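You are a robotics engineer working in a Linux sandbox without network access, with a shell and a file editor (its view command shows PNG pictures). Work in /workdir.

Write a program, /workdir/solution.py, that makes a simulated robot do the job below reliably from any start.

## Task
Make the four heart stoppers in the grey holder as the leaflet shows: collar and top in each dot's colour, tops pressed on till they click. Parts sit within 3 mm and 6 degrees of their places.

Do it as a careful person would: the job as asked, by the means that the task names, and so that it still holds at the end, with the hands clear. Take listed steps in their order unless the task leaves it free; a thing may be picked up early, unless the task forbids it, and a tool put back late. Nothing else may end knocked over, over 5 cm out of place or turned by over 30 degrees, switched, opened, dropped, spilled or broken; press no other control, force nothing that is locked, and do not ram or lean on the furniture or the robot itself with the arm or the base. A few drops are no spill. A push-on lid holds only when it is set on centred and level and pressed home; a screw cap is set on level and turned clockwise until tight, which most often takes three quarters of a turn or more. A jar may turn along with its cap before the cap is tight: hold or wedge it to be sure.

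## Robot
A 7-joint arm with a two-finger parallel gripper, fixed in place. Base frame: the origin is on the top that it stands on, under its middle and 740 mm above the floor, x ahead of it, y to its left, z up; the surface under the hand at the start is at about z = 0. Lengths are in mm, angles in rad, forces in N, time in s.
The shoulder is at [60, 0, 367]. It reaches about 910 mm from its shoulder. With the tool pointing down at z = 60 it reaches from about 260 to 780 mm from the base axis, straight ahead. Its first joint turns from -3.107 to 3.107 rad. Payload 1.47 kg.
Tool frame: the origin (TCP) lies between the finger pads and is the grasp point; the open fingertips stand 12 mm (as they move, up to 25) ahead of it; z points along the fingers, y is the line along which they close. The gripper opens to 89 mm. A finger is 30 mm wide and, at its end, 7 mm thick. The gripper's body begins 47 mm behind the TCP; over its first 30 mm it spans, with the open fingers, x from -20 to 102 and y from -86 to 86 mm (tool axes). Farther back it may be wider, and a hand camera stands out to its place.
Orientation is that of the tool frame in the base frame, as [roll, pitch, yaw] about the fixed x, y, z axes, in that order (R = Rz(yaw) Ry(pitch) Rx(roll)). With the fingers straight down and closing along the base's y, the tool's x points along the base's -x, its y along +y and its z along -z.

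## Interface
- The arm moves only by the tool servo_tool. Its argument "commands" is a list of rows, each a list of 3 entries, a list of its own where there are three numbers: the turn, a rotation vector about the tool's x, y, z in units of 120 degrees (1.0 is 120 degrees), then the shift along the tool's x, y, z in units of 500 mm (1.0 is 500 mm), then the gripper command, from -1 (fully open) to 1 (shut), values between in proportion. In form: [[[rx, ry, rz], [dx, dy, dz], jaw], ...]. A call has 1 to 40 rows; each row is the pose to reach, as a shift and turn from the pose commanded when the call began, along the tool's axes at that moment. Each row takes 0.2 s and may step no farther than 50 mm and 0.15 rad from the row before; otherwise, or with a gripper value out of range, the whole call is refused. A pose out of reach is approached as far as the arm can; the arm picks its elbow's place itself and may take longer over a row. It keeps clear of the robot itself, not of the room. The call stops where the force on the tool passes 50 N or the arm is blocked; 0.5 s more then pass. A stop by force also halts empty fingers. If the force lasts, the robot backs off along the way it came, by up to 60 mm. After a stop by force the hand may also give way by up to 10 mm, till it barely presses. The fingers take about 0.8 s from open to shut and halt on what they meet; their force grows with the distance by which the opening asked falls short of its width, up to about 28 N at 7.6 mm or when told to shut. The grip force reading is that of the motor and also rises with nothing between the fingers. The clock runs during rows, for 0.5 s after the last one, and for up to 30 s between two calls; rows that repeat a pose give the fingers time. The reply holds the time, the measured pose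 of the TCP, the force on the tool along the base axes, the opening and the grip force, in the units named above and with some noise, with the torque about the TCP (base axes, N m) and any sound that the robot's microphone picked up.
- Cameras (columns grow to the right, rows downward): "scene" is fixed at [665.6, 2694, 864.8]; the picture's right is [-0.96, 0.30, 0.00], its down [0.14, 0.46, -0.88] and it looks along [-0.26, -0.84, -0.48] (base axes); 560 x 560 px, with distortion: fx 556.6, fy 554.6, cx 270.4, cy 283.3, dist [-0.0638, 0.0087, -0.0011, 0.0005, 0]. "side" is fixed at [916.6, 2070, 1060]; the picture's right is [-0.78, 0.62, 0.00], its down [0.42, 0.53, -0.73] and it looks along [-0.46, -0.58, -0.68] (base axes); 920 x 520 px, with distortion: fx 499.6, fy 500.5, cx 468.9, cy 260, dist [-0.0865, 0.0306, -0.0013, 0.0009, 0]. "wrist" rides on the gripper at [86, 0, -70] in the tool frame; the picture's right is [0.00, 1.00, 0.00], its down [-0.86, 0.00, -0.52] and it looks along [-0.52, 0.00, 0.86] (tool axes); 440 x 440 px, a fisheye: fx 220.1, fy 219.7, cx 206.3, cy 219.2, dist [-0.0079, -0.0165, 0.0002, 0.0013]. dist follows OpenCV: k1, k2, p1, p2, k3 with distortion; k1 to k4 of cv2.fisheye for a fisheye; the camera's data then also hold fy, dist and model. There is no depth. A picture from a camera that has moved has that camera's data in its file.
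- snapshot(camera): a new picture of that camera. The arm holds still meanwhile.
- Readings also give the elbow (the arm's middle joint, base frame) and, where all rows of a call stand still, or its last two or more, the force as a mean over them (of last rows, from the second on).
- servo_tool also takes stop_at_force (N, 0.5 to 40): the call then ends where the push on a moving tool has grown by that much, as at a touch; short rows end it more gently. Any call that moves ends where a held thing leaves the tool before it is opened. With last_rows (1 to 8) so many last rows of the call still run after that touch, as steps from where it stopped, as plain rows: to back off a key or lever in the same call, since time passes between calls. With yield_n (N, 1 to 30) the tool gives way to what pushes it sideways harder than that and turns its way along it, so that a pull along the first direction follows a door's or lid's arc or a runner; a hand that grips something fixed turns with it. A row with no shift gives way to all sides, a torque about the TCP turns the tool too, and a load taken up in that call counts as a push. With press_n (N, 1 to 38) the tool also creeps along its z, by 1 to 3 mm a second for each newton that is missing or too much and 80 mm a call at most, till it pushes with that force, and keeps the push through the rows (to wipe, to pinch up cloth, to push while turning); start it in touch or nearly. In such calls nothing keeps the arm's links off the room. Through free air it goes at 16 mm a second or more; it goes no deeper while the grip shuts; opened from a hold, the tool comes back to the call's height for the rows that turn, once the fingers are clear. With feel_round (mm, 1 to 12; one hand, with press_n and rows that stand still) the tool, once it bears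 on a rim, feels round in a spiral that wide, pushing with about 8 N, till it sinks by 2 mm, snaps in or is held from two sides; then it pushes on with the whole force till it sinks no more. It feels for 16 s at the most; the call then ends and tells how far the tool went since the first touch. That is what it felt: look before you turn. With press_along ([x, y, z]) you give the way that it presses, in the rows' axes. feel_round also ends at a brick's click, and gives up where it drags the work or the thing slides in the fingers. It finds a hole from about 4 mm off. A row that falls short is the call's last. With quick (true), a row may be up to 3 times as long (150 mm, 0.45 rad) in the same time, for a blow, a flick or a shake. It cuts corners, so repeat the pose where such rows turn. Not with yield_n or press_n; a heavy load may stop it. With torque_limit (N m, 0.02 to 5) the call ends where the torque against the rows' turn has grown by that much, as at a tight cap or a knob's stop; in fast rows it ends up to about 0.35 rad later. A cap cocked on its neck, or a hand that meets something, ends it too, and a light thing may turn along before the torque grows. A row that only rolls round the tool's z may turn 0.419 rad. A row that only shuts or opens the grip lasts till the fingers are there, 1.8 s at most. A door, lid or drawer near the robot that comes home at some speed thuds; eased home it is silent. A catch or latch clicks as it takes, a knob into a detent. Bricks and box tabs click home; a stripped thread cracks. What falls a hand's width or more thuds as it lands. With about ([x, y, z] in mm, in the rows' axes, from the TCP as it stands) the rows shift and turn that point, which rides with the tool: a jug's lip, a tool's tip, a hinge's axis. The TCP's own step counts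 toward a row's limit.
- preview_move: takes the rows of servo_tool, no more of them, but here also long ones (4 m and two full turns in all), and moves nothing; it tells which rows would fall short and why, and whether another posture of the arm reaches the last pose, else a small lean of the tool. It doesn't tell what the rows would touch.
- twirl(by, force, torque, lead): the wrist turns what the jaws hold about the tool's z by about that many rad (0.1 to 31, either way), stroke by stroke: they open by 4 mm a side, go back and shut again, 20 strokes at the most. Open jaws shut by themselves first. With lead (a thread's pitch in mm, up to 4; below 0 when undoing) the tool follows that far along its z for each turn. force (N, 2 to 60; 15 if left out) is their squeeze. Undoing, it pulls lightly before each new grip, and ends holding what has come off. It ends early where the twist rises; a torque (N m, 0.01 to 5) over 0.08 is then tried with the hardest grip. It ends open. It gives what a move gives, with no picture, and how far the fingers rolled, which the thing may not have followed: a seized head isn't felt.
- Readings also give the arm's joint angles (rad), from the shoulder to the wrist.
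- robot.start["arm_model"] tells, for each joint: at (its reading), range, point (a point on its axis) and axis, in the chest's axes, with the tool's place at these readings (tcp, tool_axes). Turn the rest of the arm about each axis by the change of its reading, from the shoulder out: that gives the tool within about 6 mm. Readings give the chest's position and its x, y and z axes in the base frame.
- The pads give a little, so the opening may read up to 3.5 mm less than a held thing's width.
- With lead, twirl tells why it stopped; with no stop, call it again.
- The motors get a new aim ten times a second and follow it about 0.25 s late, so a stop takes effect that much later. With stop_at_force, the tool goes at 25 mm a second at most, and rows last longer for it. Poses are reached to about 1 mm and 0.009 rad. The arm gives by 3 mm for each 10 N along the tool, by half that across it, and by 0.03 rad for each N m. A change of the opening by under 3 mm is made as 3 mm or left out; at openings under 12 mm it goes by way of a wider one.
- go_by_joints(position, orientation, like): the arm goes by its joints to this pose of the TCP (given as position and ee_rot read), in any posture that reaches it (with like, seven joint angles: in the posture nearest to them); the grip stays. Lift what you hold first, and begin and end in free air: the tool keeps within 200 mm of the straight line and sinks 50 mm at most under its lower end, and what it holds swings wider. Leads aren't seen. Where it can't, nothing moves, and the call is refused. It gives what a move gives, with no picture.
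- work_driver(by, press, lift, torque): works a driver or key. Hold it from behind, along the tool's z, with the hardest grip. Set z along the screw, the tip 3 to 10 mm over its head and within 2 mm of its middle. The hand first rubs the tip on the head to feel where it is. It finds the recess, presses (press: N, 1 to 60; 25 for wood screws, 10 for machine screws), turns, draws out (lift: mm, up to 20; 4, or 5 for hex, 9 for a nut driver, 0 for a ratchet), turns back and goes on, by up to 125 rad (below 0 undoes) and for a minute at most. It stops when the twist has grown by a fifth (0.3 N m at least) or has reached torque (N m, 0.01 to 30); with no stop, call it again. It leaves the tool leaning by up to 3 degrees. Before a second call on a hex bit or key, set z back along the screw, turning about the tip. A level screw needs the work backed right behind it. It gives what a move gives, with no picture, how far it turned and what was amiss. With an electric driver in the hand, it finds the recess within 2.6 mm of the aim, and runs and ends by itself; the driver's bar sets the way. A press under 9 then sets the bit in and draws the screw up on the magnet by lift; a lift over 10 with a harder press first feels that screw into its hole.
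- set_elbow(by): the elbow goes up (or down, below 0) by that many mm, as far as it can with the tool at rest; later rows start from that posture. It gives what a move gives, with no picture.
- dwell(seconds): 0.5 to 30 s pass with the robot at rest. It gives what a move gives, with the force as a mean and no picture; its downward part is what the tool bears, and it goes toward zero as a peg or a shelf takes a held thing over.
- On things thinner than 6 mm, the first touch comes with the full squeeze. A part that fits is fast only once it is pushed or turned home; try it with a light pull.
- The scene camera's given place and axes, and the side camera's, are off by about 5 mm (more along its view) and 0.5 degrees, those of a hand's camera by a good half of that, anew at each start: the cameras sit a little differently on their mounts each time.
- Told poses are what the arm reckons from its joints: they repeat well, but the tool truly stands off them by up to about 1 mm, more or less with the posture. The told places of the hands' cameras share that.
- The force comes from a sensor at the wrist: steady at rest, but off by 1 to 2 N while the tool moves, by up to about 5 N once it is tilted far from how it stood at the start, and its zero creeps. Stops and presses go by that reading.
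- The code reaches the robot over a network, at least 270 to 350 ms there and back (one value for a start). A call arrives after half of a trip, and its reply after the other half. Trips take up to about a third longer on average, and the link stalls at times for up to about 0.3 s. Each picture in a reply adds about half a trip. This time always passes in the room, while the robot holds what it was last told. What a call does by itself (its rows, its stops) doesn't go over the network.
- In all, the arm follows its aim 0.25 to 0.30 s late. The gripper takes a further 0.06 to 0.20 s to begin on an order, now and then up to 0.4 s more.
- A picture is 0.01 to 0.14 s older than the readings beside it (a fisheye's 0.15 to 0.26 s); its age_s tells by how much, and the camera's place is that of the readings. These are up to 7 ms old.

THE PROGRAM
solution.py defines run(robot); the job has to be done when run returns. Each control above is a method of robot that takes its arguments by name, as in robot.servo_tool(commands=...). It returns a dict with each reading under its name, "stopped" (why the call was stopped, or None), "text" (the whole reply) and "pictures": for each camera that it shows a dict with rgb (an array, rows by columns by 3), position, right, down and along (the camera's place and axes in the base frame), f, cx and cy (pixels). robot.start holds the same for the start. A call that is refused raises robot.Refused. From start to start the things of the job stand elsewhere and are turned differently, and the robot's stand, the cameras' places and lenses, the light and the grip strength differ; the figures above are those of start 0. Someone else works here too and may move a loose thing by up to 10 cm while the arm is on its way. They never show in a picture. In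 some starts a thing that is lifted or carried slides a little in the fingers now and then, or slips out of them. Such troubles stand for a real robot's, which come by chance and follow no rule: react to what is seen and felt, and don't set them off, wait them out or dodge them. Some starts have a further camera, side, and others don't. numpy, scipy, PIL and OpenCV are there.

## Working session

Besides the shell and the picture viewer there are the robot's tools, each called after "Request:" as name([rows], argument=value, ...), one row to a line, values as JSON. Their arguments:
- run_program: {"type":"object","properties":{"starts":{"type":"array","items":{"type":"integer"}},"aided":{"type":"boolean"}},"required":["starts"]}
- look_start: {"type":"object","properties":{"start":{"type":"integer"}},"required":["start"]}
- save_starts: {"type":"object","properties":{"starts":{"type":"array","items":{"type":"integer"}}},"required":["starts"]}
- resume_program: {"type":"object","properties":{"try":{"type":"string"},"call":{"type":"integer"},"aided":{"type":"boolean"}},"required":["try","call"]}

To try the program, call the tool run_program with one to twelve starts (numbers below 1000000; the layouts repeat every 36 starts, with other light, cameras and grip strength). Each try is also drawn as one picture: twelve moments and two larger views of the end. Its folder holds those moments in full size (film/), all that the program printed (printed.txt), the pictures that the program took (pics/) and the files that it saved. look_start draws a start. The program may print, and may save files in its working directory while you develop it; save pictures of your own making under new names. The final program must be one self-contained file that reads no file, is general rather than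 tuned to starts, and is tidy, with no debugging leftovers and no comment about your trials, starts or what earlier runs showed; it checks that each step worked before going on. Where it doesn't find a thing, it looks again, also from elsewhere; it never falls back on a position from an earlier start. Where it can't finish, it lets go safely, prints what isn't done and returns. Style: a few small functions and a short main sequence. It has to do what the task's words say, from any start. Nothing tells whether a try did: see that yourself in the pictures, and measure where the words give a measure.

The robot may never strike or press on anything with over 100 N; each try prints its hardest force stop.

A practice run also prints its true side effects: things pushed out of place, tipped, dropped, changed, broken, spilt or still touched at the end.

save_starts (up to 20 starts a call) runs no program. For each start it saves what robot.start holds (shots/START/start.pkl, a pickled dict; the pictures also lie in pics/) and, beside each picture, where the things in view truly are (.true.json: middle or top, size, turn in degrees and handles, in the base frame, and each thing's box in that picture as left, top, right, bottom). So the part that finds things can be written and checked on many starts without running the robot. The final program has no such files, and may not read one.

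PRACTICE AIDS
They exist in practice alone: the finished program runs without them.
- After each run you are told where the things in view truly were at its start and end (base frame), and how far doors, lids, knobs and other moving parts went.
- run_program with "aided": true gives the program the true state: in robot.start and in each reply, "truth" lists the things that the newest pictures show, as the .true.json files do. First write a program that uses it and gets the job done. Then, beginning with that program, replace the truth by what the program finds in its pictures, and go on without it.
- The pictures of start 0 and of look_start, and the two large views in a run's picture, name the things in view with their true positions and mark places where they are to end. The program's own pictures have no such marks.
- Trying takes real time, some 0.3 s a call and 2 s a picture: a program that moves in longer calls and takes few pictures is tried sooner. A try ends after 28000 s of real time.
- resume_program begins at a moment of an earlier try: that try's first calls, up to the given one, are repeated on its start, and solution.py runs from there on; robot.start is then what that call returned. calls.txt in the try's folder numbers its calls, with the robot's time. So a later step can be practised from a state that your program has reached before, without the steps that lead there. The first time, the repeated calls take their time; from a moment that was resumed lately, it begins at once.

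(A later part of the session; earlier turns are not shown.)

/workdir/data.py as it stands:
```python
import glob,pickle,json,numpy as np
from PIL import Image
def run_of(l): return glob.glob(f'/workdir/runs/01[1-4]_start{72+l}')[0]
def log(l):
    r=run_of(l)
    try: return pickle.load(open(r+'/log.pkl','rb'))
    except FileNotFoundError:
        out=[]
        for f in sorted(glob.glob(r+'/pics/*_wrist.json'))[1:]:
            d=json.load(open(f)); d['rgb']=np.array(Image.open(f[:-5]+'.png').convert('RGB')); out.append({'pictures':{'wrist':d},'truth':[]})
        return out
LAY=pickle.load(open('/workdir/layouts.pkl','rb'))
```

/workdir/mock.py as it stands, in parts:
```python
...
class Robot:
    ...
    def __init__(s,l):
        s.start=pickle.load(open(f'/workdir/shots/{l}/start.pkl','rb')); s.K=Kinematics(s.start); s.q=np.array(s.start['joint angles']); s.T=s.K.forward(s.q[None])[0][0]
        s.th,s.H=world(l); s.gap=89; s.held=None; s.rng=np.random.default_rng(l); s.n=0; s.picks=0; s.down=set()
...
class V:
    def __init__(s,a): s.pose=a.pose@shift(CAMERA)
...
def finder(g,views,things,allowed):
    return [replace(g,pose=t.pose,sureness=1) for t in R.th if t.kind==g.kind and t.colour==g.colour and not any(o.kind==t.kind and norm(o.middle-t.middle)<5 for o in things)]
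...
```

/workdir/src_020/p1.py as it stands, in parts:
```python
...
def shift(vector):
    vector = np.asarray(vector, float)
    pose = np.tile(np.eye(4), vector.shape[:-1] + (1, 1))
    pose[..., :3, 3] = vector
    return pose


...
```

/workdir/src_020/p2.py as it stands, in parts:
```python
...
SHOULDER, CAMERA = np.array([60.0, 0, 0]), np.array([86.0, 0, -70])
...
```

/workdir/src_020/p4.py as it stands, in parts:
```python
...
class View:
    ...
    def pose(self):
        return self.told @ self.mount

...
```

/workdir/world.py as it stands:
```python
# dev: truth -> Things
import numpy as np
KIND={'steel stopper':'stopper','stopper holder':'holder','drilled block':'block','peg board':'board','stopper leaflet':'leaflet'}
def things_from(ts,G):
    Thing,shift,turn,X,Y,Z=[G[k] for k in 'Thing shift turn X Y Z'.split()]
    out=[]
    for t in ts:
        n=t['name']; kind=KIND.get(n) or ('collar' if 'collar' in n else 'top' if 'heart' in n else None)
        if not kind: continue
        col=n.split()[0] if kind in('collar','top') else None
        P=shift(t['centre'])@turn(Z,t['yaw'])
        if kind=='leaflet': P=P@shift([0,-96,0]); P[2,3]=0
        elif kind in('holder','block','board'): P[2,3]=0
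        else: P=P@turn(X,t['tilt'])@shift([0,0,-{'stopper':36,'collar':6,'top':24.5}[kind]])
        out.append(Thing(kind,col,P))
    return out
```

```bash
cd /workdir && cat src/p8.py dev.py mock.py
```

```text
# ---------------------------------------------------------------- the steps of the job

ENGAGED = {"stopper": 34, "collar": 24, "top": 12}
PECKS = [radius * turn(Z, angle)[:3, 0] for radius, step in ((0, 360), (1.7, 60), (0, 360), (3.3, 30)) for angle in range(0, 360, step)]


def lying_rests(scene, part, spots):
    """Poses in which a lying part can be laid down again, and how hard it then is to grip it for standing it up."""
    if part.kind == "top":
        height, tilt, roll, slope = 10, 93 * np.sign(part.pose[2, 1]), 0, -0.5
    else:
        height, tilt, roll, slope = 14, 77, 90 - bearing(part.pose[2, :2]), -0.75
    rest = shift(height * Z) @ turn(X, tilt) @ turn(Z, roll) @ shift(-MIDDLE[part.kind] * Z)
    poses = (shift(spots)[:, None] @ SPINS[::3] @ rest).reshape(-1, 4, 4)
    holds, widths, costs, _ = grips(part)
    handy = (2 * abs(holds[:, 2, 2] - slope) - holds[:, 2, 0] + costs).argmin()
    return poses, np.minimum(rate(scene.arm, poses @ holds[handy], widths[handy] + 18, scene.others(part), way_back)[0], 8)


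def goals_for(scene, part, slots):
    """Where a part may go next: poses, their costs, and the slot of each or None for a rest on the table."""
    spins, rises = FLIPS if part.kind == "top" else SPINS, (2, 12) if part.kind == "stopper" else (0,)
    goals = [(shift(rise * Z) @ scene.holder.pose @ seat(part.kind, slot) @ spin, rise / 8, slot)
             for slot in slots for spin in spins for rise in rises if part.upright or part.kind != "top"]
    spots, detour = scene.free_spots(part), 7 if goals else 0
    goals += [(shift(spot) @ spin, detour + 4 * (part.kind == "stopper"), None) for spot in spots for spin in SPINS[::2]]
    if spots and not part.upright and part.kind != "collar":
        goals += [(pose, cost + 6 + detour, None) for pose, cost in zip(*lying_rests(scene, part, spots))]
    if not goals:
        raise Setback(f"there is no room for the {part}")
    poses, costs, slots = zip(*goals)
    return np.array(poses), np.array(costs), slots


def study(scene, top):
    """Looks closely at a top that doesn't stand, to be sure how it lies."""
    scene.inspect(top.middle, 2)
    scene.things.remove(top)
    found = scene.search("top", top.colour, near=top.middle)
    if not found:
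        raise scene.miss(top)
    top.pose = fit(found[0], telling(scene.views, top, 5), scene.things, (3, 3, 3, 6, 6, 6)).pose
    scene.things.append(top)


def sight(scene, part):
    """Finds a part again in a new picture, and checks what stands round it."""
    scene.look()
    part.pose = scene.confirm(part, 5).pose
    scene.check_around(part.middle)


def pick(scene, part, grip):
    arm = scene.arm
    arm.jaws(grip.opening)
    arm.travel(way_back(part.pose @ grip.hold, HOVER), grip.joints, scene.things)
    sight(scene, part)
    arm.move(way_back(part.pose @ grip.hold, 50), touch=5)
    if not arm.stopped:
        sight(scene, part)
        arm.move(way_back(part.pose @ grip.hold, 15), part.pose @ grip.hold, step=3, touch=5)
    goal = part.pose @ grip.hold
    if norm(where(arm.pose) - where(goal)) < 3:
        arm.jaws(0)
        if abs(arm.gap - grip.width) < 4:
            part.pose = shift(arm.pose[:3, 1] * (arm.pose[:3, 1] @ (where(arm.pose) - where(goal)))) @ part.pose
            arm.load, arm.grip, scene.views = part, replace(grip, hold=inv(part.pose) @ arm.pose), []
            scene.things.remove(part)
        else:
            arm.jaws(grip.opening)
    arm.move(*[way_back(goal, rise) for rise in (15, HOVER) if way_back(goal, rise)[2, 3] > arm.pose[2, 3]], step=10)
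    if not arm.load:
        arm.failures.append(grip.joints)
        raise Setback(f"the {part} could not be gripped")


def see_slide(scene):
    """Finds out from a new picture how far the part has slid down in the fingers, unless the camera looks that way."""
    arm, part, view = scene.arm, scene.arm.load, scene.look()
    ray = where(view.pose) - part.middle
    found = fit(replace(part, pose=straight_up(part.pose, -3)), [view], [], (0, 0, 8, 0, 0, 0))
    if ray[2] < 0.92 * norm(ray) and found.sureness > SURE[part.kind]:
        part.pose, arm.grip.hold = found.pose, inv(found.pose) @ arm.pose


def release(scene):
    """Opens the fingers and rises from the part."""
    arm = scene.arm
    scene.things += [arm.load] if arm.load else []
    arm.load, scene.views = None, []
    arm.jaws(arm.gap + 12)
    arm.move(straight_up(arm.aim, 20), straight_up(arm.aim, HOVER), step=10)


def let_go(scene):
    """Lowers whatever is in the hand till it touches, and leaves it there."""
    scene.arm.move(straight_up(scene.arm.aim, -scene.arm.aim[2, 3]), step=3, touch=3)
    release(scene)


def height_over(arm, goal):
    return arm.load.pose[2, 3] - goal[2, 3]


def set_down(scene, goal):
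    """Lowers the part to a rest on the table and leaves it there."""
    arm, part = scene.arm, scene.arm.load
    scene.look()
    scene.check_around(where(goal))
    arm.move(straight_up(goal @ arm.grip.hold, 20), touch=4)
    arm.move(straight_up(goal @ arm.grip.hold, -8), step=1.2, touch=3)
    if height_over(arm, goal) > 19:
        arm.move(straight_up(goal @ arm.grip.hold, HOVER))
        scene.things.append(Thing("clutter", None, shift(where(goal))))
        raise Setback(f"something is in the way of the {part}")
    release(scene)
    part.pose = shift((where(part.pose) - where(goal)) * [1, 1, 0]) @ goal
    sight(scene, part)


def thread(scene, goal):
    """Lowers the part into its hole or over its stud, trying round the place while it lands on the rim."""
    arm, depth, landings = scene.arm, ENGAGED[scene.arm.load.kind], []
    for offset in PECKS:
        tool = shift(offset) @ goal @ arm.grip.hold
        arm.move(straight_up(tool, max([depth + 8, *np.add(landings, 4)])), step=8, touch=4)
        arm.move(straight_up(tool, -3 * (arm.load.kind != "stopper")), step=1.2, touch=4)
        landings.append(height_over(arm, goal))
        if landings[-1] < 0.6 * max(depth, *landings):
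            return
        arm.move(straight_up(arm.aim, 5))
    arm.move(straight_up(arm.aim, 60))
    raise Setback(f"the {arm.load} does not go on")


def put_in(scene, goal, slot):
    """Puts the part in the hand at its seat; a top is pressed on as hard as the fingers can hold it."""
    arm, part = scene.arm, scene.arm.load
    place = inv(scene.holder.pose) @ goal
    for rise in (HOVER, ENGAGED[part.kind] + 34):
        if rise < HOVER:
            arm.move(straight_up(goal @ arm.grip.hold, rise), touch=5)
        see_slide(scene)
        scene.set_holder(scene.confirm(scene.holder, 3))
        goal = scene.holder.pose @ place
    thread(scene, goal)
    if part.kind == "top":
        landed = arm.aim
        arm.move(straight_up(landed, -13), step=1, touch=24)
        scene.pressed |= {slot} if arm.clicked else set()
        arm.move(straight_up(landed, -2))
    release(scene)
    part.pose = scene.holder.pose @ seat(part.kind, slot)
    scene.look()
    scene.confirm(part, 2)
    part.slot = slot


def press(scene, top):
    """Presses a top that sits on its stud from above, with the fingers shut, till it clicks or is all the way down."""
    arm = scene.arm
    poses = shift((49 + fingertip(0)) * Z) @ top.pose @ FLIPS @ DOWN
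    costs, joints = rate(arm, poses, 0, scene.loose("leaflet"), straight_up)
    home = poses[costs.argmin()]
    arm.jaws(0)
    arm.travel(straight_up(home, HOVER), joints[costs.argmin()], scene.things)
    scene.look()
    scene.confirm(scene.holder, 3)
    arm.move(straight_up(home, 10), touch=5)
    arm.move(straight_up(home, -16), step=1, touch=32)
    done = arm.clicked or arm.stopped and arm.pose[2, 3] < home[2, 3] + 1
    arm.move(straight_up(home, HOVER))
    if not done:
        raise Setback(f"the {top} does not click")
    scene.pressed.add(top.slot)


def carry(scene, slots):
    """Takes the part in the hand to one of the slots, or else to a rest on the table."""
    arm, part = scene.arm, scene.arm.load
    goals, costs, slots = goals_for(scene, replace(part, pose=arm.grip.taken), slots)
    cost, best, joints = choose_goal(arm, arm.grip.hold, arm.grip.width, goals, costs, scene.things)
    if not np.isfinite(cost):
        arm.failures.append(arm.grip.joints)
        let_go(scene)
        raise Setback(f"the {part} can be put nowhere as it is held")
    arm.travel(straight_up(goals[best] @ arm.grip.hold, HOVER), joints, scene.things)
    if slots[best] is None:
        set_down(scene, goals[best])
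    else:
        put_in(scene, goals[best], slots[best])


def slots_for(scene, part):
    """The slots that a part may go to now."""
    if part.kind != scene.due:
        return []
    if part.kind == "stopper":
        return [slot for slot in range(4) if slot not in scene.seated("stopper")]
    return [scene.colours.index(part.colour)]


def advance(scene):
    """Takes one part a move further; tops are stood up, the highest first, before the collars that they may lie on."""
    lying = sorted((top for top in scene.loose("top") if not top.upright), key=lambda top: -top.middle[2])
    ready = [part for part in scene.loose(scene.due) if part not in lying]
    for part in ready + lying if scene.due == "stopper" else lying + ready:
        if part in lying:
            study(scene, part)
        slots = slots_for(scene, part)
        grip = choose_grip(scene.arm, part, *goals_for(scene, part, slots)[:2], scene.things)
        if grip:
            pick(scene, part, grip)
            return carry(scene, slots)
    raise Setback("none of the parts needed next can be found and gripped")


def clear_hand(scene):
    """Gets the hand empty, shut and well above the table."""
    arm = scene.arm
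    if arm.load:
        carry(scene, [])
    arm.move(straight_up(arm.aim, max(140 - arm.aim[2, 3], 0)))
    arm.jaws(0)
    if arm.gap > 2:
        let_go(scene)
        arm.jaws(0)


def work(scene):
    """Does the next thing that is to be done; says whether the job is finished."""
    if scene.stale:
        clear_hand(scene)
        scene.survey()
    unpressed = [top for slot, top in scene.seated("top").items() if slot not in scene.pressed]
    if unpressed:
        press(scene, unpressed[0])
    elif scene.due:
        advance(scene)
    else:
        scene.check_seats()
        scene.stale = bool(scene.due)
        return len(scene.pressed) == 4
    return False


def leave(scene):
    """Puts down what is in the hand, and draws the arm up and back."""
    arm = scene.arm
    try:
        clear_hand(scene)
        joints = np.where([1, 0, 0, 0, 0, 0, 1], arm.joints, RAISED)
        arm.travel(arm.model.forward(joints[None])[0][0], joints, scene.things)
    except Setback as setback:
        print("While leaving:", setback)
    if arm.load:
        let_go(scene)


def run(robot):
    scene, setbacks = Scene(Arm(robot)), 0
    for _ in range(80):
        try:
            if setbacks > 20 or work(scene):
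                break
        except Setback as setback:
            print("Setback:", setback)
            setbacks, scene.stale = setbacks + 1, True
    leave(scene)
    undone = [f"{kind} at hole {slot + 1}" for kind in SEAT_HEIGHT for slot in range(4)
              if slot not in (scene.pressed if kind == "top" else scene.seated(kind))]
    print("Not done: " + ", ".join(undone) if undone else "All four heart stoppers are made.")


# ================================================================ DEV ONLY
import pickle, time, traceback, resource
np.set_printoptions(precision=1, suppress=True, linewidth=200)
_L = open("log.txt", "w"); _S = {"n": 0, "truth": [], "meta": [], "clock": 0, "last": {}}
_KIND = {'steel stopper': 'stopper', 'stopper holder': 'holder', 'drilled block': 'block', 'peg board': 'board'}
def _say(*a): print(f"[{_S['clock']:.0f}s p{_S['n']}]", *a, file=_L, flush=True)
def _centre(t): return where(t.pose @ shift({"stopper": 36, "collar": 6, "top": 24.5, "holder": 20, "block": 19, "board": 14}.get(t.kind, 0) * Z))
def _name(t): return {"top": f"{t.colour} heart top", "collar": f"{t.colour} collar"}.get(t.kind) or {v: k for k, v in _KIND.items()}.get(t.kind)
def _err(t):
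    c = [o for o in _S["truth"] if o["name"] == _name(t)]
    s = f"{t} {_centre(t)} lean {lean(t.pose):.0f} sure {t.sureness:.2f}/{t.shown:.0f}"
    if not c: return s
    o = min(c, key=lambda o: norm(np.array(o["centre"]) - _centre(t)))
    return s + f" ERR {_centre(t) - o['centre']} tilt {o['tilt']} dyaw {(bearing(t.pose[:3, 0]) - o['yaw'] + 90) % 180 - 90:.0f}"
class _Proxy:
    def __init__(s, r): s.r = r; s.start = r.start; s.Refused = r.Refused
    def __getattr__(s, name):
        def call(**k):
            t0 = time.time()
            try: rep = getattr(s.r, name)(**k)
            except s.Refused as e: _say("REFUSED", name, e, k if name != "servo_tool" else ""); raise
            _S["wait"] = _S.get("wait", 0) + time.time() - t0
            if name == "snapshot":
                _S["n"] += 1; _S["truth"] = rep.get("truth") or []
                for o in _S["truth"]:
                    if "steel" not in o["name"] and "poured" not in o["name"]:
                        p = _S["last"].get(o["name"])
                        if p and norm(np.subtract(p, o["centre"])) > 2.5 and not (_S.get("held") and _name(_S["held"]) == o["name"]): _say("   TRUTH moved", o["name"], p, "->", o["centre"], o["tilt"]); _S.update({"leaflet": "MOVED"} if "leaflet" in o["name"] else {})
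                        _S["last"][o["name"]] = o["centre"]
            else:
                _S["clock"] = rep["clock"]; _S["calls"] = _S.get("calls", 0) + 1
                _S.setdefault("path", []).append((_S["calls"] + _S["n"], name, rep["clock"], rep["position"], rep["joint angles"], rep["force"], rep["finger_gap"]))
                heard = [l for l in rep["text"].split("\n") if "heard" in l]
                if rep["stopped"] or heard: _say("   ", name, "call", _S["calls"] + _S["n"], rep["position"], "F", rep["force"], "gap", rep["finger_gap"], (rep["stopped"] or "")[:70 if "as was asked" not in (rep["stopped"] or "") else 20], heard)
            return rep
        return call
def _wrap(owner, name, after=None, before=None):
    g = globals(); f = g[name] if owner is None else getattr(owner, name)
    def w(*a, **k):
        if before: before(*a, **k)
        r = f(*a, **k)
        if after: after(r, *a, **k)
        return r
    g.__setitem__(name, w) if owner is None else setattr(owner, name, w)
def _keep(r, scene):
    a = scene.arm
    _S["meta"].append(dict(n=_S["n"], tool=a.pose, gap=a.gap, mount=a.mount.copy(), joints=a.joints, truth=_S["truth"], load=-1 if a.load else None,
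                           things=[(t.kind, t.colour, t.pose, t.slot) for t in scene.things + [a.load] * bool(a.load)]))
_wrap(Scene, "look", _keep)
_wrap(Scene, "survey", lambda r, s: _say("survey done: spots", len(s.spots), "clutter", [t.middle[:2].astype(int).tolist() for t in s.loose("clutter")], "mount", where(s.arm.mount), s.colours), lambda s: _say("SURVEY", s.due))
_wrap(Scene, "sits", lambda r, s, p, k: _say("  sits", p, p.slot, r, _S["fit"]))
def _fitted(r, g, *a): _S["fit"] = _err(r) + f" by {r.middle - g.middle}" if g.slot is not None else None
_wrap(None, "fit", _fitted)
_wrap(Scene, "search", lambda r, s, kind, colour=None, **k: _say("  find", kind, colour, [f"{_centre(t)} l{lean(t.pose):.0f} {t.sureness:.2f}" for t in r]))
_wrap(Scene, "refit", lambda r, s, t, *a: _say("  refit", _err(r), "by", r.middle - t.middle) if not (a[1:] == (3,) and r.sureness > 0.7 * SURE[t.kind] and (t.kind != "holder" or not s.arm.load)) and r.shown > 0 else None)
_wrap(None, "study", lambda r, s, t: _say("  study", _err(t)))
def _pick(s, p, g): _S["held"] = p; _S["last"].pop(_name(p), 0); _say("PICK", p, p.middle, f"cost {g.cost:.1f} width {g.width}/{g.opening} tilt {lean(p.pose @ g.hold @ DOWN):.0f}", g.joints)
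_wrap(None, "pick", lambda r, s, p, g: _say("  gap", s.arm.gap), _pick)
def _pre(s): _S["hold"] = inv(s.arm.grip.hold) @ shift(MIDDLE[s.arm.load.kind] * Z)
def _post(r, s):
    h = inv(s.arm.grip.hold) @ shift(MIDDLE[s.arm.load.kind] * Z); e = _err(s.arm.load)
    _say("  load", e, "by", where(h) - where(_S["hold"]))
_wrap(None, "see_slide", _post, _pre)
_wrap(None, "set_down", None, lambda s, g: _say("SET DOWN", where(g), f"lean {lean(g):.0f} tool tilt {lean(g @ s.arm.grip.hold @ DOWN):.0f}"))
_wrap(None, "put_in", None, lambda s, g, k: _say("PUT IN", k, where(g), f"tool tilt {lean(g @ s.arm.grip.hold @ DOWN):.0f}"))
_wrap(None, "thread", lambda r, s, g: _say("  threaded", f"{height_over(s.arm, g):.1f}", (where(s.arm.load.pose) - where(g))[:2]))
_wrap(None, "press", None, lambda s, t: _say("PRESS", t))
_init = Setback.__init__
Setback.__init__ = lambda s, m: (_say("SETBACK", m), _init(s, m))[1]
_run = run
def run(robot):
    t0 = time.time()
    try: _run(_Proxy(robot))
    except Exception: traceback.print_exc(); traceback.print_exc(file=_L)
    print(f"real {time.time() - t0:.0f} wait {_S.get('wait', 0):.0f} cpu {time.process_time():.0f} pics {_S['n']} clock {_S['clock']} MB {resource.getrusage(0).ru_maxrss // 1024} leaflet {_S.get('leaflet', 'still')}")
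    _L.flush(); pickle.dump(_S["meta"], open("meta.pkl", "wb")); pickle.dump(_S["path"], open("path.pkl", "wb"))
# offline flow test: mock.py [-e] layouts   (-e injects slips and moves); no vision, crude contacts
import pickle,sys,time,traceback,numpy as np
from data import LAY
from world import things_from
src=''.join(open(f'/workdir/src/p{i}.py').read() for i in range(1,9)); exec(compile(src,'solution.py','exec'))
np.set_printoptions(precision=1,suppress=True,linewidth=200)
EV='-e' in sys.argv; VERB='-v' in sys.argv
def world(l):
    ts=list(LAY[l])
    if l==0: ts.append(dict(name='stopper leaflet',centre=[799,56,133],yaw=-134,tilt=0))
    if l in(8,31): ts.append(dict(name='stopper leaflet',centre=[450,682 if l==31 else 582,133],yaw=0,tilt=0))
    th=things_from(ts,globals()); H=[t for t in th if t.kind=='holder'][0]; B=([t for t in th if t.kind=='block']+[H])[0]
    for t in th:
        if t.kind=='stopper' and not t.upright:
            c=where(t.pose@shift(36*Z)); t.pose=shift(c)@turn(Z,bearing(c-B.middle))@turn(Y,77)@shift(-36*Z)
    return th,H
class Robot:
    class Refused(Exception): pass
    def __init__(s,l):
        s.start=pickle.load(open(f'/workdir/shots/{l}/start.pkl','rb')); s.K=Kinematics(s.start); s.q=np.array(s.start['joint angles']); s.T=s.K.forward(s.q[None])[0][0]
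        s.th,s.H=world(l); s.gap=89; s.held=None; s.rng=np.random.default_rng(l); s.n=0; s.picks=0; s.down=set()
    def reply(s,stopped=None,text=''):
        s.n+=1
        if s.held: s.held.pose=s.T@s.rel
        return {'position':where(s.T),'ee_rot':Rotation.from_matrix(s.T[:3,:3]).as_euler('xyz'),'joint angles':s.q,'finger_gap':s.gap,'stopped':stopped,'text':text}
    def floor(s,p):
        for k in range(4):
            z=s.H.pose@seat(p.kind,k)
            if norm((where(z)-where(p.pose))[:2])<2: return z[2,3]-p.pose[2,3]
        return -p.balls[:,2].min()
    def go_by_joints(s,position,orientation,like):
        s.T=shift(position); s.T[:3,:3]=Rotation.from_euler('xyz',orientation).as_matrix(); s.q=np.array(like)
        if EV and s.held and s.rng.random()<0.05:
            p=s.held; s.held=None; s.gap=0; c=s.took.copy(); p.pose=shift([*s.rng.uniform(-9,9,2),0])@c; print('   slip',p); return s.reply('left')
        if EV and s.rng.random()<0.01:
            p=s.rng.choice([t for t in s.th if t is not s.held and t.kind in('holder','stopper','collar') and t.pose[2,3]<1]); d=shift([*s.rng.uniform(-15,15,2),0]); print('   moved',p)
            for t in s.th:
                if t is p or p is s.H and t is not s.held and abs(moved(inv(p.pose),t.middle[None])[0]/[130,30,1e3]).max()<1 and t.kind in SEAT_HEIGHT and t.pose[2,3]>3: t.new=d@t.pose
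            for t in s.th: t.pose=t.__dict__.pop('new',t.pose)
        return s.reply()
    def servo_tool(s,commands,stop_at_force=None):
        assert 1<=len(commands)<=40; T0=s.T; last=np.eye(4); stop=None; text=''
        for r,d,j in commands:
            step=shift(np.array(d)*500)@turn(np.array(r)*120); assert norm(where(step)-where(last))<=50 and -1<=j<=1; last=step; was=s.T; s.T=T0@step
            want=(1-j)*44.5
            if s.held:
                s.held.pose=s.T@s.rel; f=s.floor(s.held)
                if want>s.gap+3: s.held.pose=shift(f*Z)@s.held.pose; s.held=None
                elif f>0.2 and s.T[2,3]<was[2,3]:
                    s.T=shift(f*Z)@s.T; stop='touch'; text='heard: snap' if stop_at_force>20 and s.rng.random()<.7 else ''; break
            elif want<s.gap:
                tip=where(s.T@shift(15*Z)); p=min([t for t in s.th if t.kind in SEAT_HEIGHT],key=lambda t:norm(t.middle-tip))
                if norm(p.middle-tip)<25 and want==0:
                    y=moved(inv(s.T),p.balls[:,:3])[:,1]; s.gap=18 if p.kind=='top' and np.ptp(y)<30 else np.ptp(y); s.held=p; s.rel=inv(s.T)@p.pose; s.took=p.pose; s.picks+=1
            elif s.gap==0 and stop_at_force and stop_at_force>30 and s.T[2,3]<139: s.T=was; stop='touch'; break
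            if not s.held: s.gap=want
        q,ok=s.K.inverse(s.T[None],s.q[None]); s.q=q[0]
        if not ok[0]: print('   UNREACHABLE',where(s.T))
        return s.reply(stop,text)
class V:
    def __init__(s,a): s.pose=a.pose@shift(CAMERA)
Arm.look=lambda a:V(a)
def fit(g,views,things,span,axes=None):
    t=min([t for t in R.th if t.kind==g.kind and t.colour==g.colour],key=lambda t:norm(t.middle-g.middle))
    return replace(g,pose=t.pose,sureness=1,shown=500) if norm(t.middle-g.middle)<max(span[:3])+4 else replace(g,sureness=0,shown=500)
def finder(g,views,things,allowed):
    return [replace(g,pose=t.pose,sureness=1) for t in R.th if t.kind==g.kind and t.colour==g.colour and not any(o.kind==t.kind and norm(o.middle-t.middle)<5 for o in things)]
for k in FINDERS: FINDERS[k]=finder
find_tops=finder; telling=lambda v,t,c:v[-c:]; calibrate=lambda *a:0; dot_colours=lambda *a:COLOURS
def map_table(s):
    P=TABLE[::8,::8].reshape(-1,3); L=s.loose('leaflet')[0]; loc=moved(inv(L.pose),P)
    s.spots=P[(abs(norm(P-SHOULDER,axis=1)-455)<165)&(loc[:,1]>-520)&(abs(loc[:,0])<520)]
Scene.map_table=map_table
_pick=pick
def pick(s,p,g):
    if VERB or g.cost>9: print('   pick',p,p.middle,f'cost {g.cost:.1f} w{g.width}/{g.opening} tilt {lean(p.pose@g.hold@DOWN):.0f}',flush=True)
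    _pick(s,p,g)
_route=Arm.route
def route(a,j,th):
    try:
        t=time.time(); r=_route(a,j,th)
        if VERB and len(r)>3 or len(r)>5: print('   route',a.load,where(a.model.forward(r)[0]).round().astype(int).tolist(),f'{time.time()-t:.1f}')
        return r
    except Setback:
        E=np.array([a.joints,j]); print('   no route',a.load,E.round(2).tolist(),where(a.model.forward(E)[0]).round().tolist(),a.gaps(E,th),flush=True); raise
Arm.route=route
for l in [int(a) for a in sys.argv[1:] if a[0]!='-']:
    R=Robot(l); t0=time.time(); print('layout',l,flush=True)
    try: run(R)
    except Exception: traceback.print_exc(limit=-3)
    print('   picks',R.picks,'calls',R.n,'t',round(time.time()-t0),flush=True)
```

```bash
cd /workdir && export OMP_NUM_THREADS=1 OPENBLAS_NUM_THREADS=1 && python - <<'E'
s=open('mock.py').read()
s=s.replace("""    def __init__(s,a): s.pose=a.pose@shift(CAMERA)
""","""    def __init__(s,a): s.pose=a.pose@shift(CAMERA); s.centre=np.zeros(2); s.focal=np.ones(2)
    def pixels(s,p): return np.zeros((len(p),2))
""")
s=s.replace("""def finder(g,views,things,allowed):
    return [""","""def finder(g,views,things,allowed):
    if g.pose[2,3]: return []
    return [""")
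open('mock.py','w').write(s)
E
(python mock.py 12 13 21 > /tmp/m1.txt 2>&1 &  python mock.py -e 14 6 8 > /tmp/m2.txt 2>&1; wait); cat /tmp/m1.txt /tmp/m2.txt
```

```text
layout 12
   pick red top [211. -46.  26.] cost 11.4 w49/67 tilt 30
   pick teal top [ 180. -192.   10.] cost 10.6 w48/66 tilt 27
Traceback (most recent call last):
  File "solution.py", line 810, in move
  File "solution.py", line 799, in servo
  File "/workdir/mock.py", line 50, in servo_tool
    s.T=shift(f*Z)@s.T; stop='touch'; text='heard: snap' if stop_at_force>20 and s.rng.random()<.7 else ''; break
                                                            ^^^^^^^^^^^^^^^^
TypeError: '>' not supported between instances of 'NoneType' and 'int'
   route None [[256, -288, 133], [255, -292, 141], [333, -250, 357], [454, 347, 239], [457, 334, 214], [464, 282, 121]] 0.5
   picks 15 calls 253 t 55
layout 13
   pick stopper [324.6 486.2  14.1] cost 9.2 w26/44 tilt 57
   pick teal top [355.  76.  10.] cost 10.2 w48/66 tilt 13
Traceback (most recent call last):
  File "solution.py", line 810, in move
  File "solution.py", line 799, in servo
  File "/workdir/mock.py", line 50, in servo_tool
    s.T=shift(f*Z)@s.T; stop='touch'; text='heard: snap' if stop_at_force>20 and s.rng.random()<.7 else ''; break
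                                                            ^^^^^^^^^^^^^^^^
TypeError: '>' not supported between instances of 'NoneType' and 'int'
   UNREACHABLE [321.6  66.4 121.7]
   picks 13 calls 221 t 32
layout 21
   pick teal top [288.  10.  10.] cost 10.4 w48/66 tilt 13
Traceback (most recent call last):
  File "solution.py", line 810, in move
  File "solution.py", line 799, in servo
  File "/workdir/mock.py", line 50, in servo_tool
    s.T=shift(f*Z)@s.T; stop='touch'; text='heard: snap' if stop_at_force>20 and s.rng.random()<.7 else ''; break
                                                            ^^^^^^^^^^^^^^^^
TypeError: '>' not supported between instances of 'NoneType' and 'int'
   picks 13 calls 206 t 37
layout 14
   slip stopper
Setback: the stopper left the fingers
   moved purple collar
   pick yellow top [ 82. 251.  10.] cost 10.2 w48/66 tilt 17
Setback: the purple collar is no longer where it was
   slip yellow top
Setback: the yellow top left the fingers
   pick yellow top [ 79.4 256.2  10. ] cost 10.4 w48/66 tilt 17
Traceback (most recent call last):
  File "solution.py", line 810, in move
  File "solution.py", line 799, in servo
  File "/workdir/mock.py", line 50, in servo_tool
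    s.T=shift(f*Z)@s.T; stop='touch'; text='heard: snap' if stop_at_force>20 and s.rng.random()<.7 else ''; break
                                                            ^^^^^^^^^^^^^^^^
TypeError: '>' not supported between instances of 'NoneType' and 'int'
   moved holder
Setback: the holder is no longer where it was
   slip purple top
Setback: the purple top left the fingers
   moved purple collar
   slip red top
Setback: the red top left the fingers
   picks 18 calls 373 t 65
layout 6
   moved purple collar
   pick red top [ 286. -151.   20.] cost 9.9 w48/66 tilt 20
Traceback (most recent call last):
  File "solution.py", line 810, in move
  File "solution.py", line 799, in servo
  File "/workdir/mock.py", line 50, in servo_tool
    s.T=shift(f*Z)@s.T; stop='touch'; text='heard: snap' if stop_at_force>20 and s.rng.random()<.7 else ''; break
                                                            ^^^^^^^^^^^^^^^^
TypeError: '>' not supported between instances of 'NoneType' and 'int'
   moved purple collar
Setback: the purple collar is no longer where it was
   picks 13 calls 236 t 39
layout 8
   slip stopper
Setback: the stopper left the fingers
   pick yellow top [487. 424.  17.] cost 9.1 w49/67 tilt 9
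   pick red top [429. 387.  10.] cost 12.1 w48/58 tilt 13
Traceback (most recent call last):
  File "solution.py", line 810, in move
  File "solution.py", line 799, in servo
  File "/workdir/mock.py", line 50, in servo_tool
    s.T=shift(f*Z)@s.T; stop='touch'; text='heard: snap' if stop_at_force>20 and s.rng.random()<.7 else ''; break
                                                            ^^^^^^^^^^^^^^^^
TypeError: '>' not supported between instances of 'NoneType' and 'int'
   slip purple top
Setback: the purple top left the fingers
   picks 16 calls 276 t 48
```

```bash
cd /workdir && export OMP_NUM_THREADS=1 OPENBLAS_NUM_THREADS=1 && sed -i 's/if stop_at_force>20 and s.rng/if (stop_at_force or 0)>20 and s.rng/' mock.py
(python mock.py 12 13 21 > /tmp/m1.txt 2>&1 &  python mock.py -e 14 6 8 > /tmp/m2.txt 2>&1; wait); cat /tmp/m1.txt /tmp/m2.txt
```

```text
layout 12
   pick red top [211. -46.  26.] cost 11.4 w49/67 tilt 30
   pick teal top [ 180. -192.   10.] cost 10.6 w48/66 tilt 27
   route None [[256, -288, 133], [255, -292, 141], [333, -250, 357], [454, 347, 239], [457, 334, 214], [464, 282, 121]] 0.5
All four heart stoppers are made.
   picks 18 calls 313 t 60
layout 13
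   pick stopper [324.6 486.2  14.1] cost 9.2 w26/44 tilt 57
   pick teal top [355.  76.  10.] cost 10.2 w48/66 tilt 13
   UNREACHABLE [321.6  66.4 121.7]
All four heart stoppers are made.
   picks 16 calls 294 t 35
layout 21
   pick teal top [288.  10.  10.] cost 10.4 w48/66 tilt 13
All four heart stoppers are made.
   picks 16 calls 278 t 39
layout 14
   slip stopper
Setback: the stopper left the fingers
   moved purple collar
   pick yellow top [ 82. 251.  10.] cost 10.2 w48/66 tilt 17
Setback: the purple collar is no longer where it was
   slip yellow top
Setback: the yellow top left the fingers
   pick yellow top [ 79.4 256.2  10. ] cost 10.4 w48/66 tilt 17
   moved holder
Setback: the holder is no longer where it was
   slip purple top
Setback: the purple top left the fingers
   moved purple collar
   slip red top
Setback: the red top left the fingers
   slip purple top
Setback: the purple top left the fingers
All four heart stoppers are made.
   picks 22 calls 459 t 68
layout 6
   moved purple collar
   pick red top [ 286. -151.   20.] cost 9.9 w48/66 tilt 20
   moved purple collar
Setback: the purple collar is no longer where it was
Setback: none of the parts needed next can be found and gripped
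Setback: none of the parts needed next can be found and gripped
Setback: none of the parts needed next can be found and gripped
Setback: none of the parts needed next can be found and gripped
Setback: none of the parts needed next can be found and gripped
Setback: none of the parts needed next can be found and gripped
Setback: none of the parts needed next can be found and gripped
Setback: none of the parts needed next can be found and gripped
   moved holder
Setback: none of the parts needed next can be found and gripped
Setback: none of the parts needed next can be found and gripped
Setback: none of the parts needed next can be found and gripped
Setback: none of the parts needed next can be found and gripped
Setback: none of the parts needed next can be found and gripped
Setback: none of the parts needed next can be found and gripped
Setback: none of the parts needed next can be found and gripped
Setback: none of the parts needed next can be found and gripped
Setback: none of the parts needed next can be found and gripped
Setback: none of the parts needed next can be found and gripped
Setback: none of the parts needed next can be found and gripped
Setback: none of the parts needed next can be found and gripped
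Not done: top at hole 3
   picks 15 calls 688 t 51
layout 8
   slip stopper
Setback: the stopper left the fingers
   pick yellow top [487. 424.  17.] cost 9.1 w49/67 tilt 9
   pick red top [429. 387.  10.] cost 12.1 w48/58 tilt 13
   slip teal top
Setback: the teal top left the fingers
All four heart stoppers are made.
   picks 19 calls 330 t 44
```

```bash
cd /workdir && export OMP_NUM_THREADS=1 OPENBLAS_NUM_THREADS=1 && (python mock.py -v 6 > /tmp/m1.txt 2>&1 &  python mock.py -v 7 > /tmp/m2.txt 2>&1; wait); head -40 /tmp/m1.txt; head -40 /tmp/m2.txt; python - <<'E'
from data import LAY
for o in LAY[6]: print(o['name'],o['centre'],o.get('yaw'),o.get('tilt'))
E
cat world.py
```

```text
layout 6
   pick stopper [512. 206.  41.] cost 1.8 w26/44 tilt 0
   pick stopper [656. 194.  41.] cost 2.0 w26/44 tilt 0
   pick stopper [558. 339.  41.] cost 2.2 w26/44 tilt 10
   pick stopper [276. 225.  41.] cost 2.8 w26/44 tilt 10
   pick red top [ 286. -151.   20.] cost 9.9 w48/66 tilt 20
   route None [[365, -359, 122], [348, -287, 206], [348, 115, 161], [338, 129, 155]] 1.8
   pick yellow top [287. 129.  15.] cost 8.2 w48/66 tilt 10
   route None [[297, 404, 132], [262, 471, 216], [248, -222, 125], [372, -352, 150]] 0.7
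   pick red top [ 372.  -352.    10.2] cost 4.1 w48/66 tilt 23
   route red top [[341, -383, 124], [256, -302, 180], [458, 224, 140], [468, 211, 132]] 0.5
   pick purple top [ 182. -234.   10.] cost 4.7 w48/66 tilt 33
   pick red collar [268. 102.   6.] cost 3.0 w30/48 tilt 20
   route None [[259, -362, 133], [286, -355, 137], [304, 117, 131], [295, 116, 125]] 0.3
   pick yellow collar [386. 292.   6.] cost 1.6 w30/48 tilt 10
   pick teal collar [365. 181.   6.] cost 1.7 w30/48 tilt 10
   pick purple collar [472. 292.   6.] cost 1.2 w30/48 tilt 0
   pick yellow top [308.  384.   24.5] cost 1.4 w18/36 tilt 10
   pick red top [468.  192.   24.5] cost 1.6 w18/36 tilt 10
   pick purple top [ 276.  -352.    24.5] cost 1.2 w18/36 tilt 0
Setback: none of the parts needed next can be found and gripped
Setback: none of the parts needed next can be found and gripped
Setback: none of the parts needed next can be found and gripped
Setback: none of the parts needed next can be found and gripped
Setback: none of the parts needed next can be found and gripped
Setback: none of the parts needed next can be found and gripped
Setback: none of the parts needed next can be found and gripped
Setback: none of the parts needed next can be found and gripped
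Setback: none of the parts needed next can be found and gripped
Setback: none of the parts needed next can be found and gripped
Setback: none of the parts needed next can be found and gripped
Setback: none of the parts needed next can be found and gripped
Setback: none of the parts needed next can be found and gripped
Setback: none of the parts needed next can be found and gripped
Setback: none of the parts needed next can be found and gripped
Setback: none of the parts needed next can be found and gripped
Setback: none of the parts needed next can be found and gripped
Setback: none of the parts needed next can be found and gripped
Setback: none of the parts needed next can be found and gripped
Setback: none of the parts needed next can be found and gripped
layout 7
   pick stopper [ 814. -380.   41.] cost 5.6 w26/44 tilt 40
   pick stopper [ 256. -420.   41.] cost 1.8 w26/44 tilt 0
   pick stopper [ 746. -406.   41.] cost 3.8 w26/44 tilt 20
   pick stopper [ 480. -371.   41.] cost 1.8 w26/44 tilt 0
   pick red top [  91. -369.   10.] cost 5.6 w48/66 tilt 23
   route None [[542, -15, 132], [540, -17, 139], [559, -121, 162], [541, -167, 150]] 0.3
   pick yellow top [ 541. -167.   10.] cost 4.6 w48/66 tilt 43
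   route yellow top [[522, -101, 124], [509, -117, 123], [358, -139, 141], [357, -138, 139]] 0.3
   pick purple top [ 121. -433.   10.] cost 4.7 w48/66 tilt 13
   pick red collar [ 410. -435.    6.] cost 1.2 w30/48 tilt 0
   route None [[413, 15, 130], [439, 20, 153], [464, -410, 211], [410, -435, 121]] 0.2
   pick yellow collar [ 760. -218.    6.] cost 1.7 w30/48 tilt 10
   pick teal collar [ 626. -124.    6.] cost 1.0 w30/48 tilt 0
   pick purple collar [ 693. -263.    6.] cost 1.2 w30/48 tilt 0
   pick teal top [ 196. -253.   41.] cost 2.6 w18/36 tilt 20
   pick red top [532.  -32.   24.5] cost 0.7 w18/36 tilt 0
   pick yellow top [ 340.  -128.    24.5] cost 2.3 w18/36 tilt 10
   pick purple top [404.   -0.   24.5] cost 1.5 w18/36 tilt 10
All four heart stoppers are made.
   picks 15 calls 260 t 37
stopper holder [418.0, 14.0, 20.0] 30.0 0
steel stopper [512.0, 206.0, 36.0] -34.0 0
red collar [268.0, 102.0, 6.0] -153.0 0
steel stopper [656.0, 194.0, 36.0] -179.0 0
yellow collar [386.0, 292.0, 6.0] 107.0 0
steel stopper [558.0, 339.0, 36.0] 161.0 0
teal collar [365.0, 181.0, 6.0] 110.0 0
steel stopper [276.0, 225.0, 36.0] -141.0 0
purple collar [472.0, 292.0, 6.0] 56.0 0
red heart top [286.0, -151.0, 20.0] 45.0 120
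yellow heart top [287.0, 129.0, 15.0] -86.0 80
teal heart top [163.0, -90.0, 41.0] -123.0 0
purple heart top [182.0, -234.0, 10.0] -50.0 93
poured panel [-209.0, -513.0, 52.0] -135.0 3
peg board [223.0, -97.0, 14.0] -138.0 0
stopper leaflet [599.0, -138.0, 133.0] -132.0 0
drilled block [607.0, 122.0, 19.0] -135.0 0
medium poured block [775.0, 388.0, 16.0] -155.0 0
tall poured block [709.0, 458.0, 21.0] -35.0 0
# dev: truth -> Things
import numpy as np
KIND={'steel stopper':'stopper','stopper holder':'holder','drilled block':'block','peg board':'board','stopper leaflet':'leaflet'}
def things_from(ts,G):
    Thing,shift,turn,X,Y,Z=[G[k] for k in 'Thing shift turn X Y Z'.split()]
    out=[]
    for t in ts:
        n=t['name']; kind=KIND.get(n) or ('collar' if 'collar' in n else 'top' if 'heart' in n else None)
        if not kind: continue
        col=n.split()[0] if kind in('collar','top') else None
        P=shift(t['centre'])@turn(Z,t['yaw'])
        if kind=='leaflet': P=P@shift([0,-96,0]); P[2,3]=0
        elif kind in('holder','block','board'): P[2,3]=0
        else: P=P@turn(X,t['tilt'])@shift([0,0,-{'stopper':36,'collar':6,'top':24.5}[kind]])
        out.append(Thing(kind,col,P))
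    return out
```

```bash
cd /workdir && ls shots/6 shots/6/pics runs | head -80; cat tr.py; cat data.py; cat rp.py
```

```text
runs:
003_start13
004_start13
005_start12
006_start12
007_start12
008_start6
008_start7
011_start73
011_start77
011_start79
012_start72
012_start74
012_start75
012_start76
012_start78
012_start80
012_start81
012_start82
012_start83
012_start84
012_start85
013_start86
013_start87
013_start88
013_start89
013_start90
013_start91
013_start92
013_start93
013_start94
013_start95
013_start96
014_start100
014_start101
014_start102
014_start103
014_start104
014_start105
014_start106
014_start107
014_start97
014_start98
014_start99
015_start12
016_start12
017_start12
017_start14
017_start15
018_start15
019_start12
019_start14
019_start15
019_start16
019_start17
019_start18
020_start12
020_start14
020_start15
020_start16

shots/6:
pics
start.pkl

shots/6/pics:
000_scene.json
000_scene.png
000_scene.true.json
000_side.json
000_side.png
000_side.true.json
000_wrist.json
000_wrist.png
000_wrist.true.json
import json,glob,pickle
def truth(s):
    out={}
    for f in sorted(glob.glob(f'/workdir/shots/{s}/pics/*.true.json')):
        for t in json.load(open(f))['things']:
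            out[(t['name'],tuple(t['centre']))]=t
    return sorted(out.values(),key=lambda t:t['name'].split()[-1])
import glob,pickle,json,numpy as np
from PIL import Image
def run_of(l): return glob.glob(f'/workdir/runs/01[1-4]_start{72+l}')[0]
def log(l):
    r=run_of(l)
    try: return pickle.load(open(r+'/log.pkl','rb'))
    except FileNotFoundError:
        out=[]
        for f in sorted(glob.glob(r+'/pics/*_wrist.json'))[1:]:
            d=json.load(open(f)); d['rgb']=np.array(Image.open(f[:-5]+'.png').convert('RGB')); out.append({'pictures':{'wrist':d},'truth':[]})
        return out
LAY=pickle.load(open('/workdir/layouts.pkl','rb'))
# replay helper: scene at picture n of a run
import pickle,glob,json,numpy as np
from PIL import Image
import vis
globals().update(vis.load(1,2,3,4,5,6,7,8))
class FakeRobot:
    def __init__(s,start): s.start=start
def pics(run): return sorted(glob.glob(run+'/pics/*_wrist.png'),key=lambda f:int(f.split('/')[-1].split('_')[0]))
def picture(run,n):
    f=pics(run)[n]; p=json.load(open(f[:-4]+'.json')); p=p.get('camera',p); p['rgb']=np.array(Image.open(f).convert('RGB')); return p
def metas(run): return {e['n']:e for e in pickle.load(open(run+'/meta.pkl','rb'))}
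def view_at(run,n,M=None,mount=None):
    e=(M or metas(run))[n]; p=picture(run,n); v=View(p,e['tool'],e['gap'],e['mount'] if mount is None else mount); v.rgb=p['rgb']; return v
def scene_at(run,n,M=None):
    e=(M or metas(run))[n]; s=int(run.rstrip('/').split('start')[-1])%36
    arm=Arm(FakeRobot(pickle.load(open(f'shots/{s}/start.pkl','rb')))); arm.pose=arm.aim=e['tool']; arm.gap=e['gap']; arm.joints=e['joints']; arm.mount[:]=e['mount']
    sc=Scene(arm); sc.things=[Thing(*t) for t in e['things']]; sc.holder=next((t for t in sc.things if t.kind=='holder'),None)
    if e['load'] is not None: arm.load=sc.things[e['load']]
    return sc
```

Request:
look_start(start=6)

```text
clock: 0.0
position: [502.0, -132.9, 256.7]
ee_rot: [3.14, 0.002, 3.138]
force: [0.0, 0.0, 0.0]
wrist_torque: [0.0, 0.0, 0.0]
finger_gap: 88.8
grasp_force: 0.0
joint angles: [0.094, 0.063, -0.393, 2.187, 0.033, 0.897, 2.827]
elbow: [128.0, -14.1, 656.0]
chest position: [-0.1, -0.1, 367.0]
chest axes: [[1.0, 0.0002, 0.0], [-0.0002, 1.0, 0.0], [0.0, 0.0, 1.0]]
pictures: runs/021_start6/pics/000_scene.png, runs/021_start6/pics/000_wrist.png, runs/021_start6/pics/000_side.png
```

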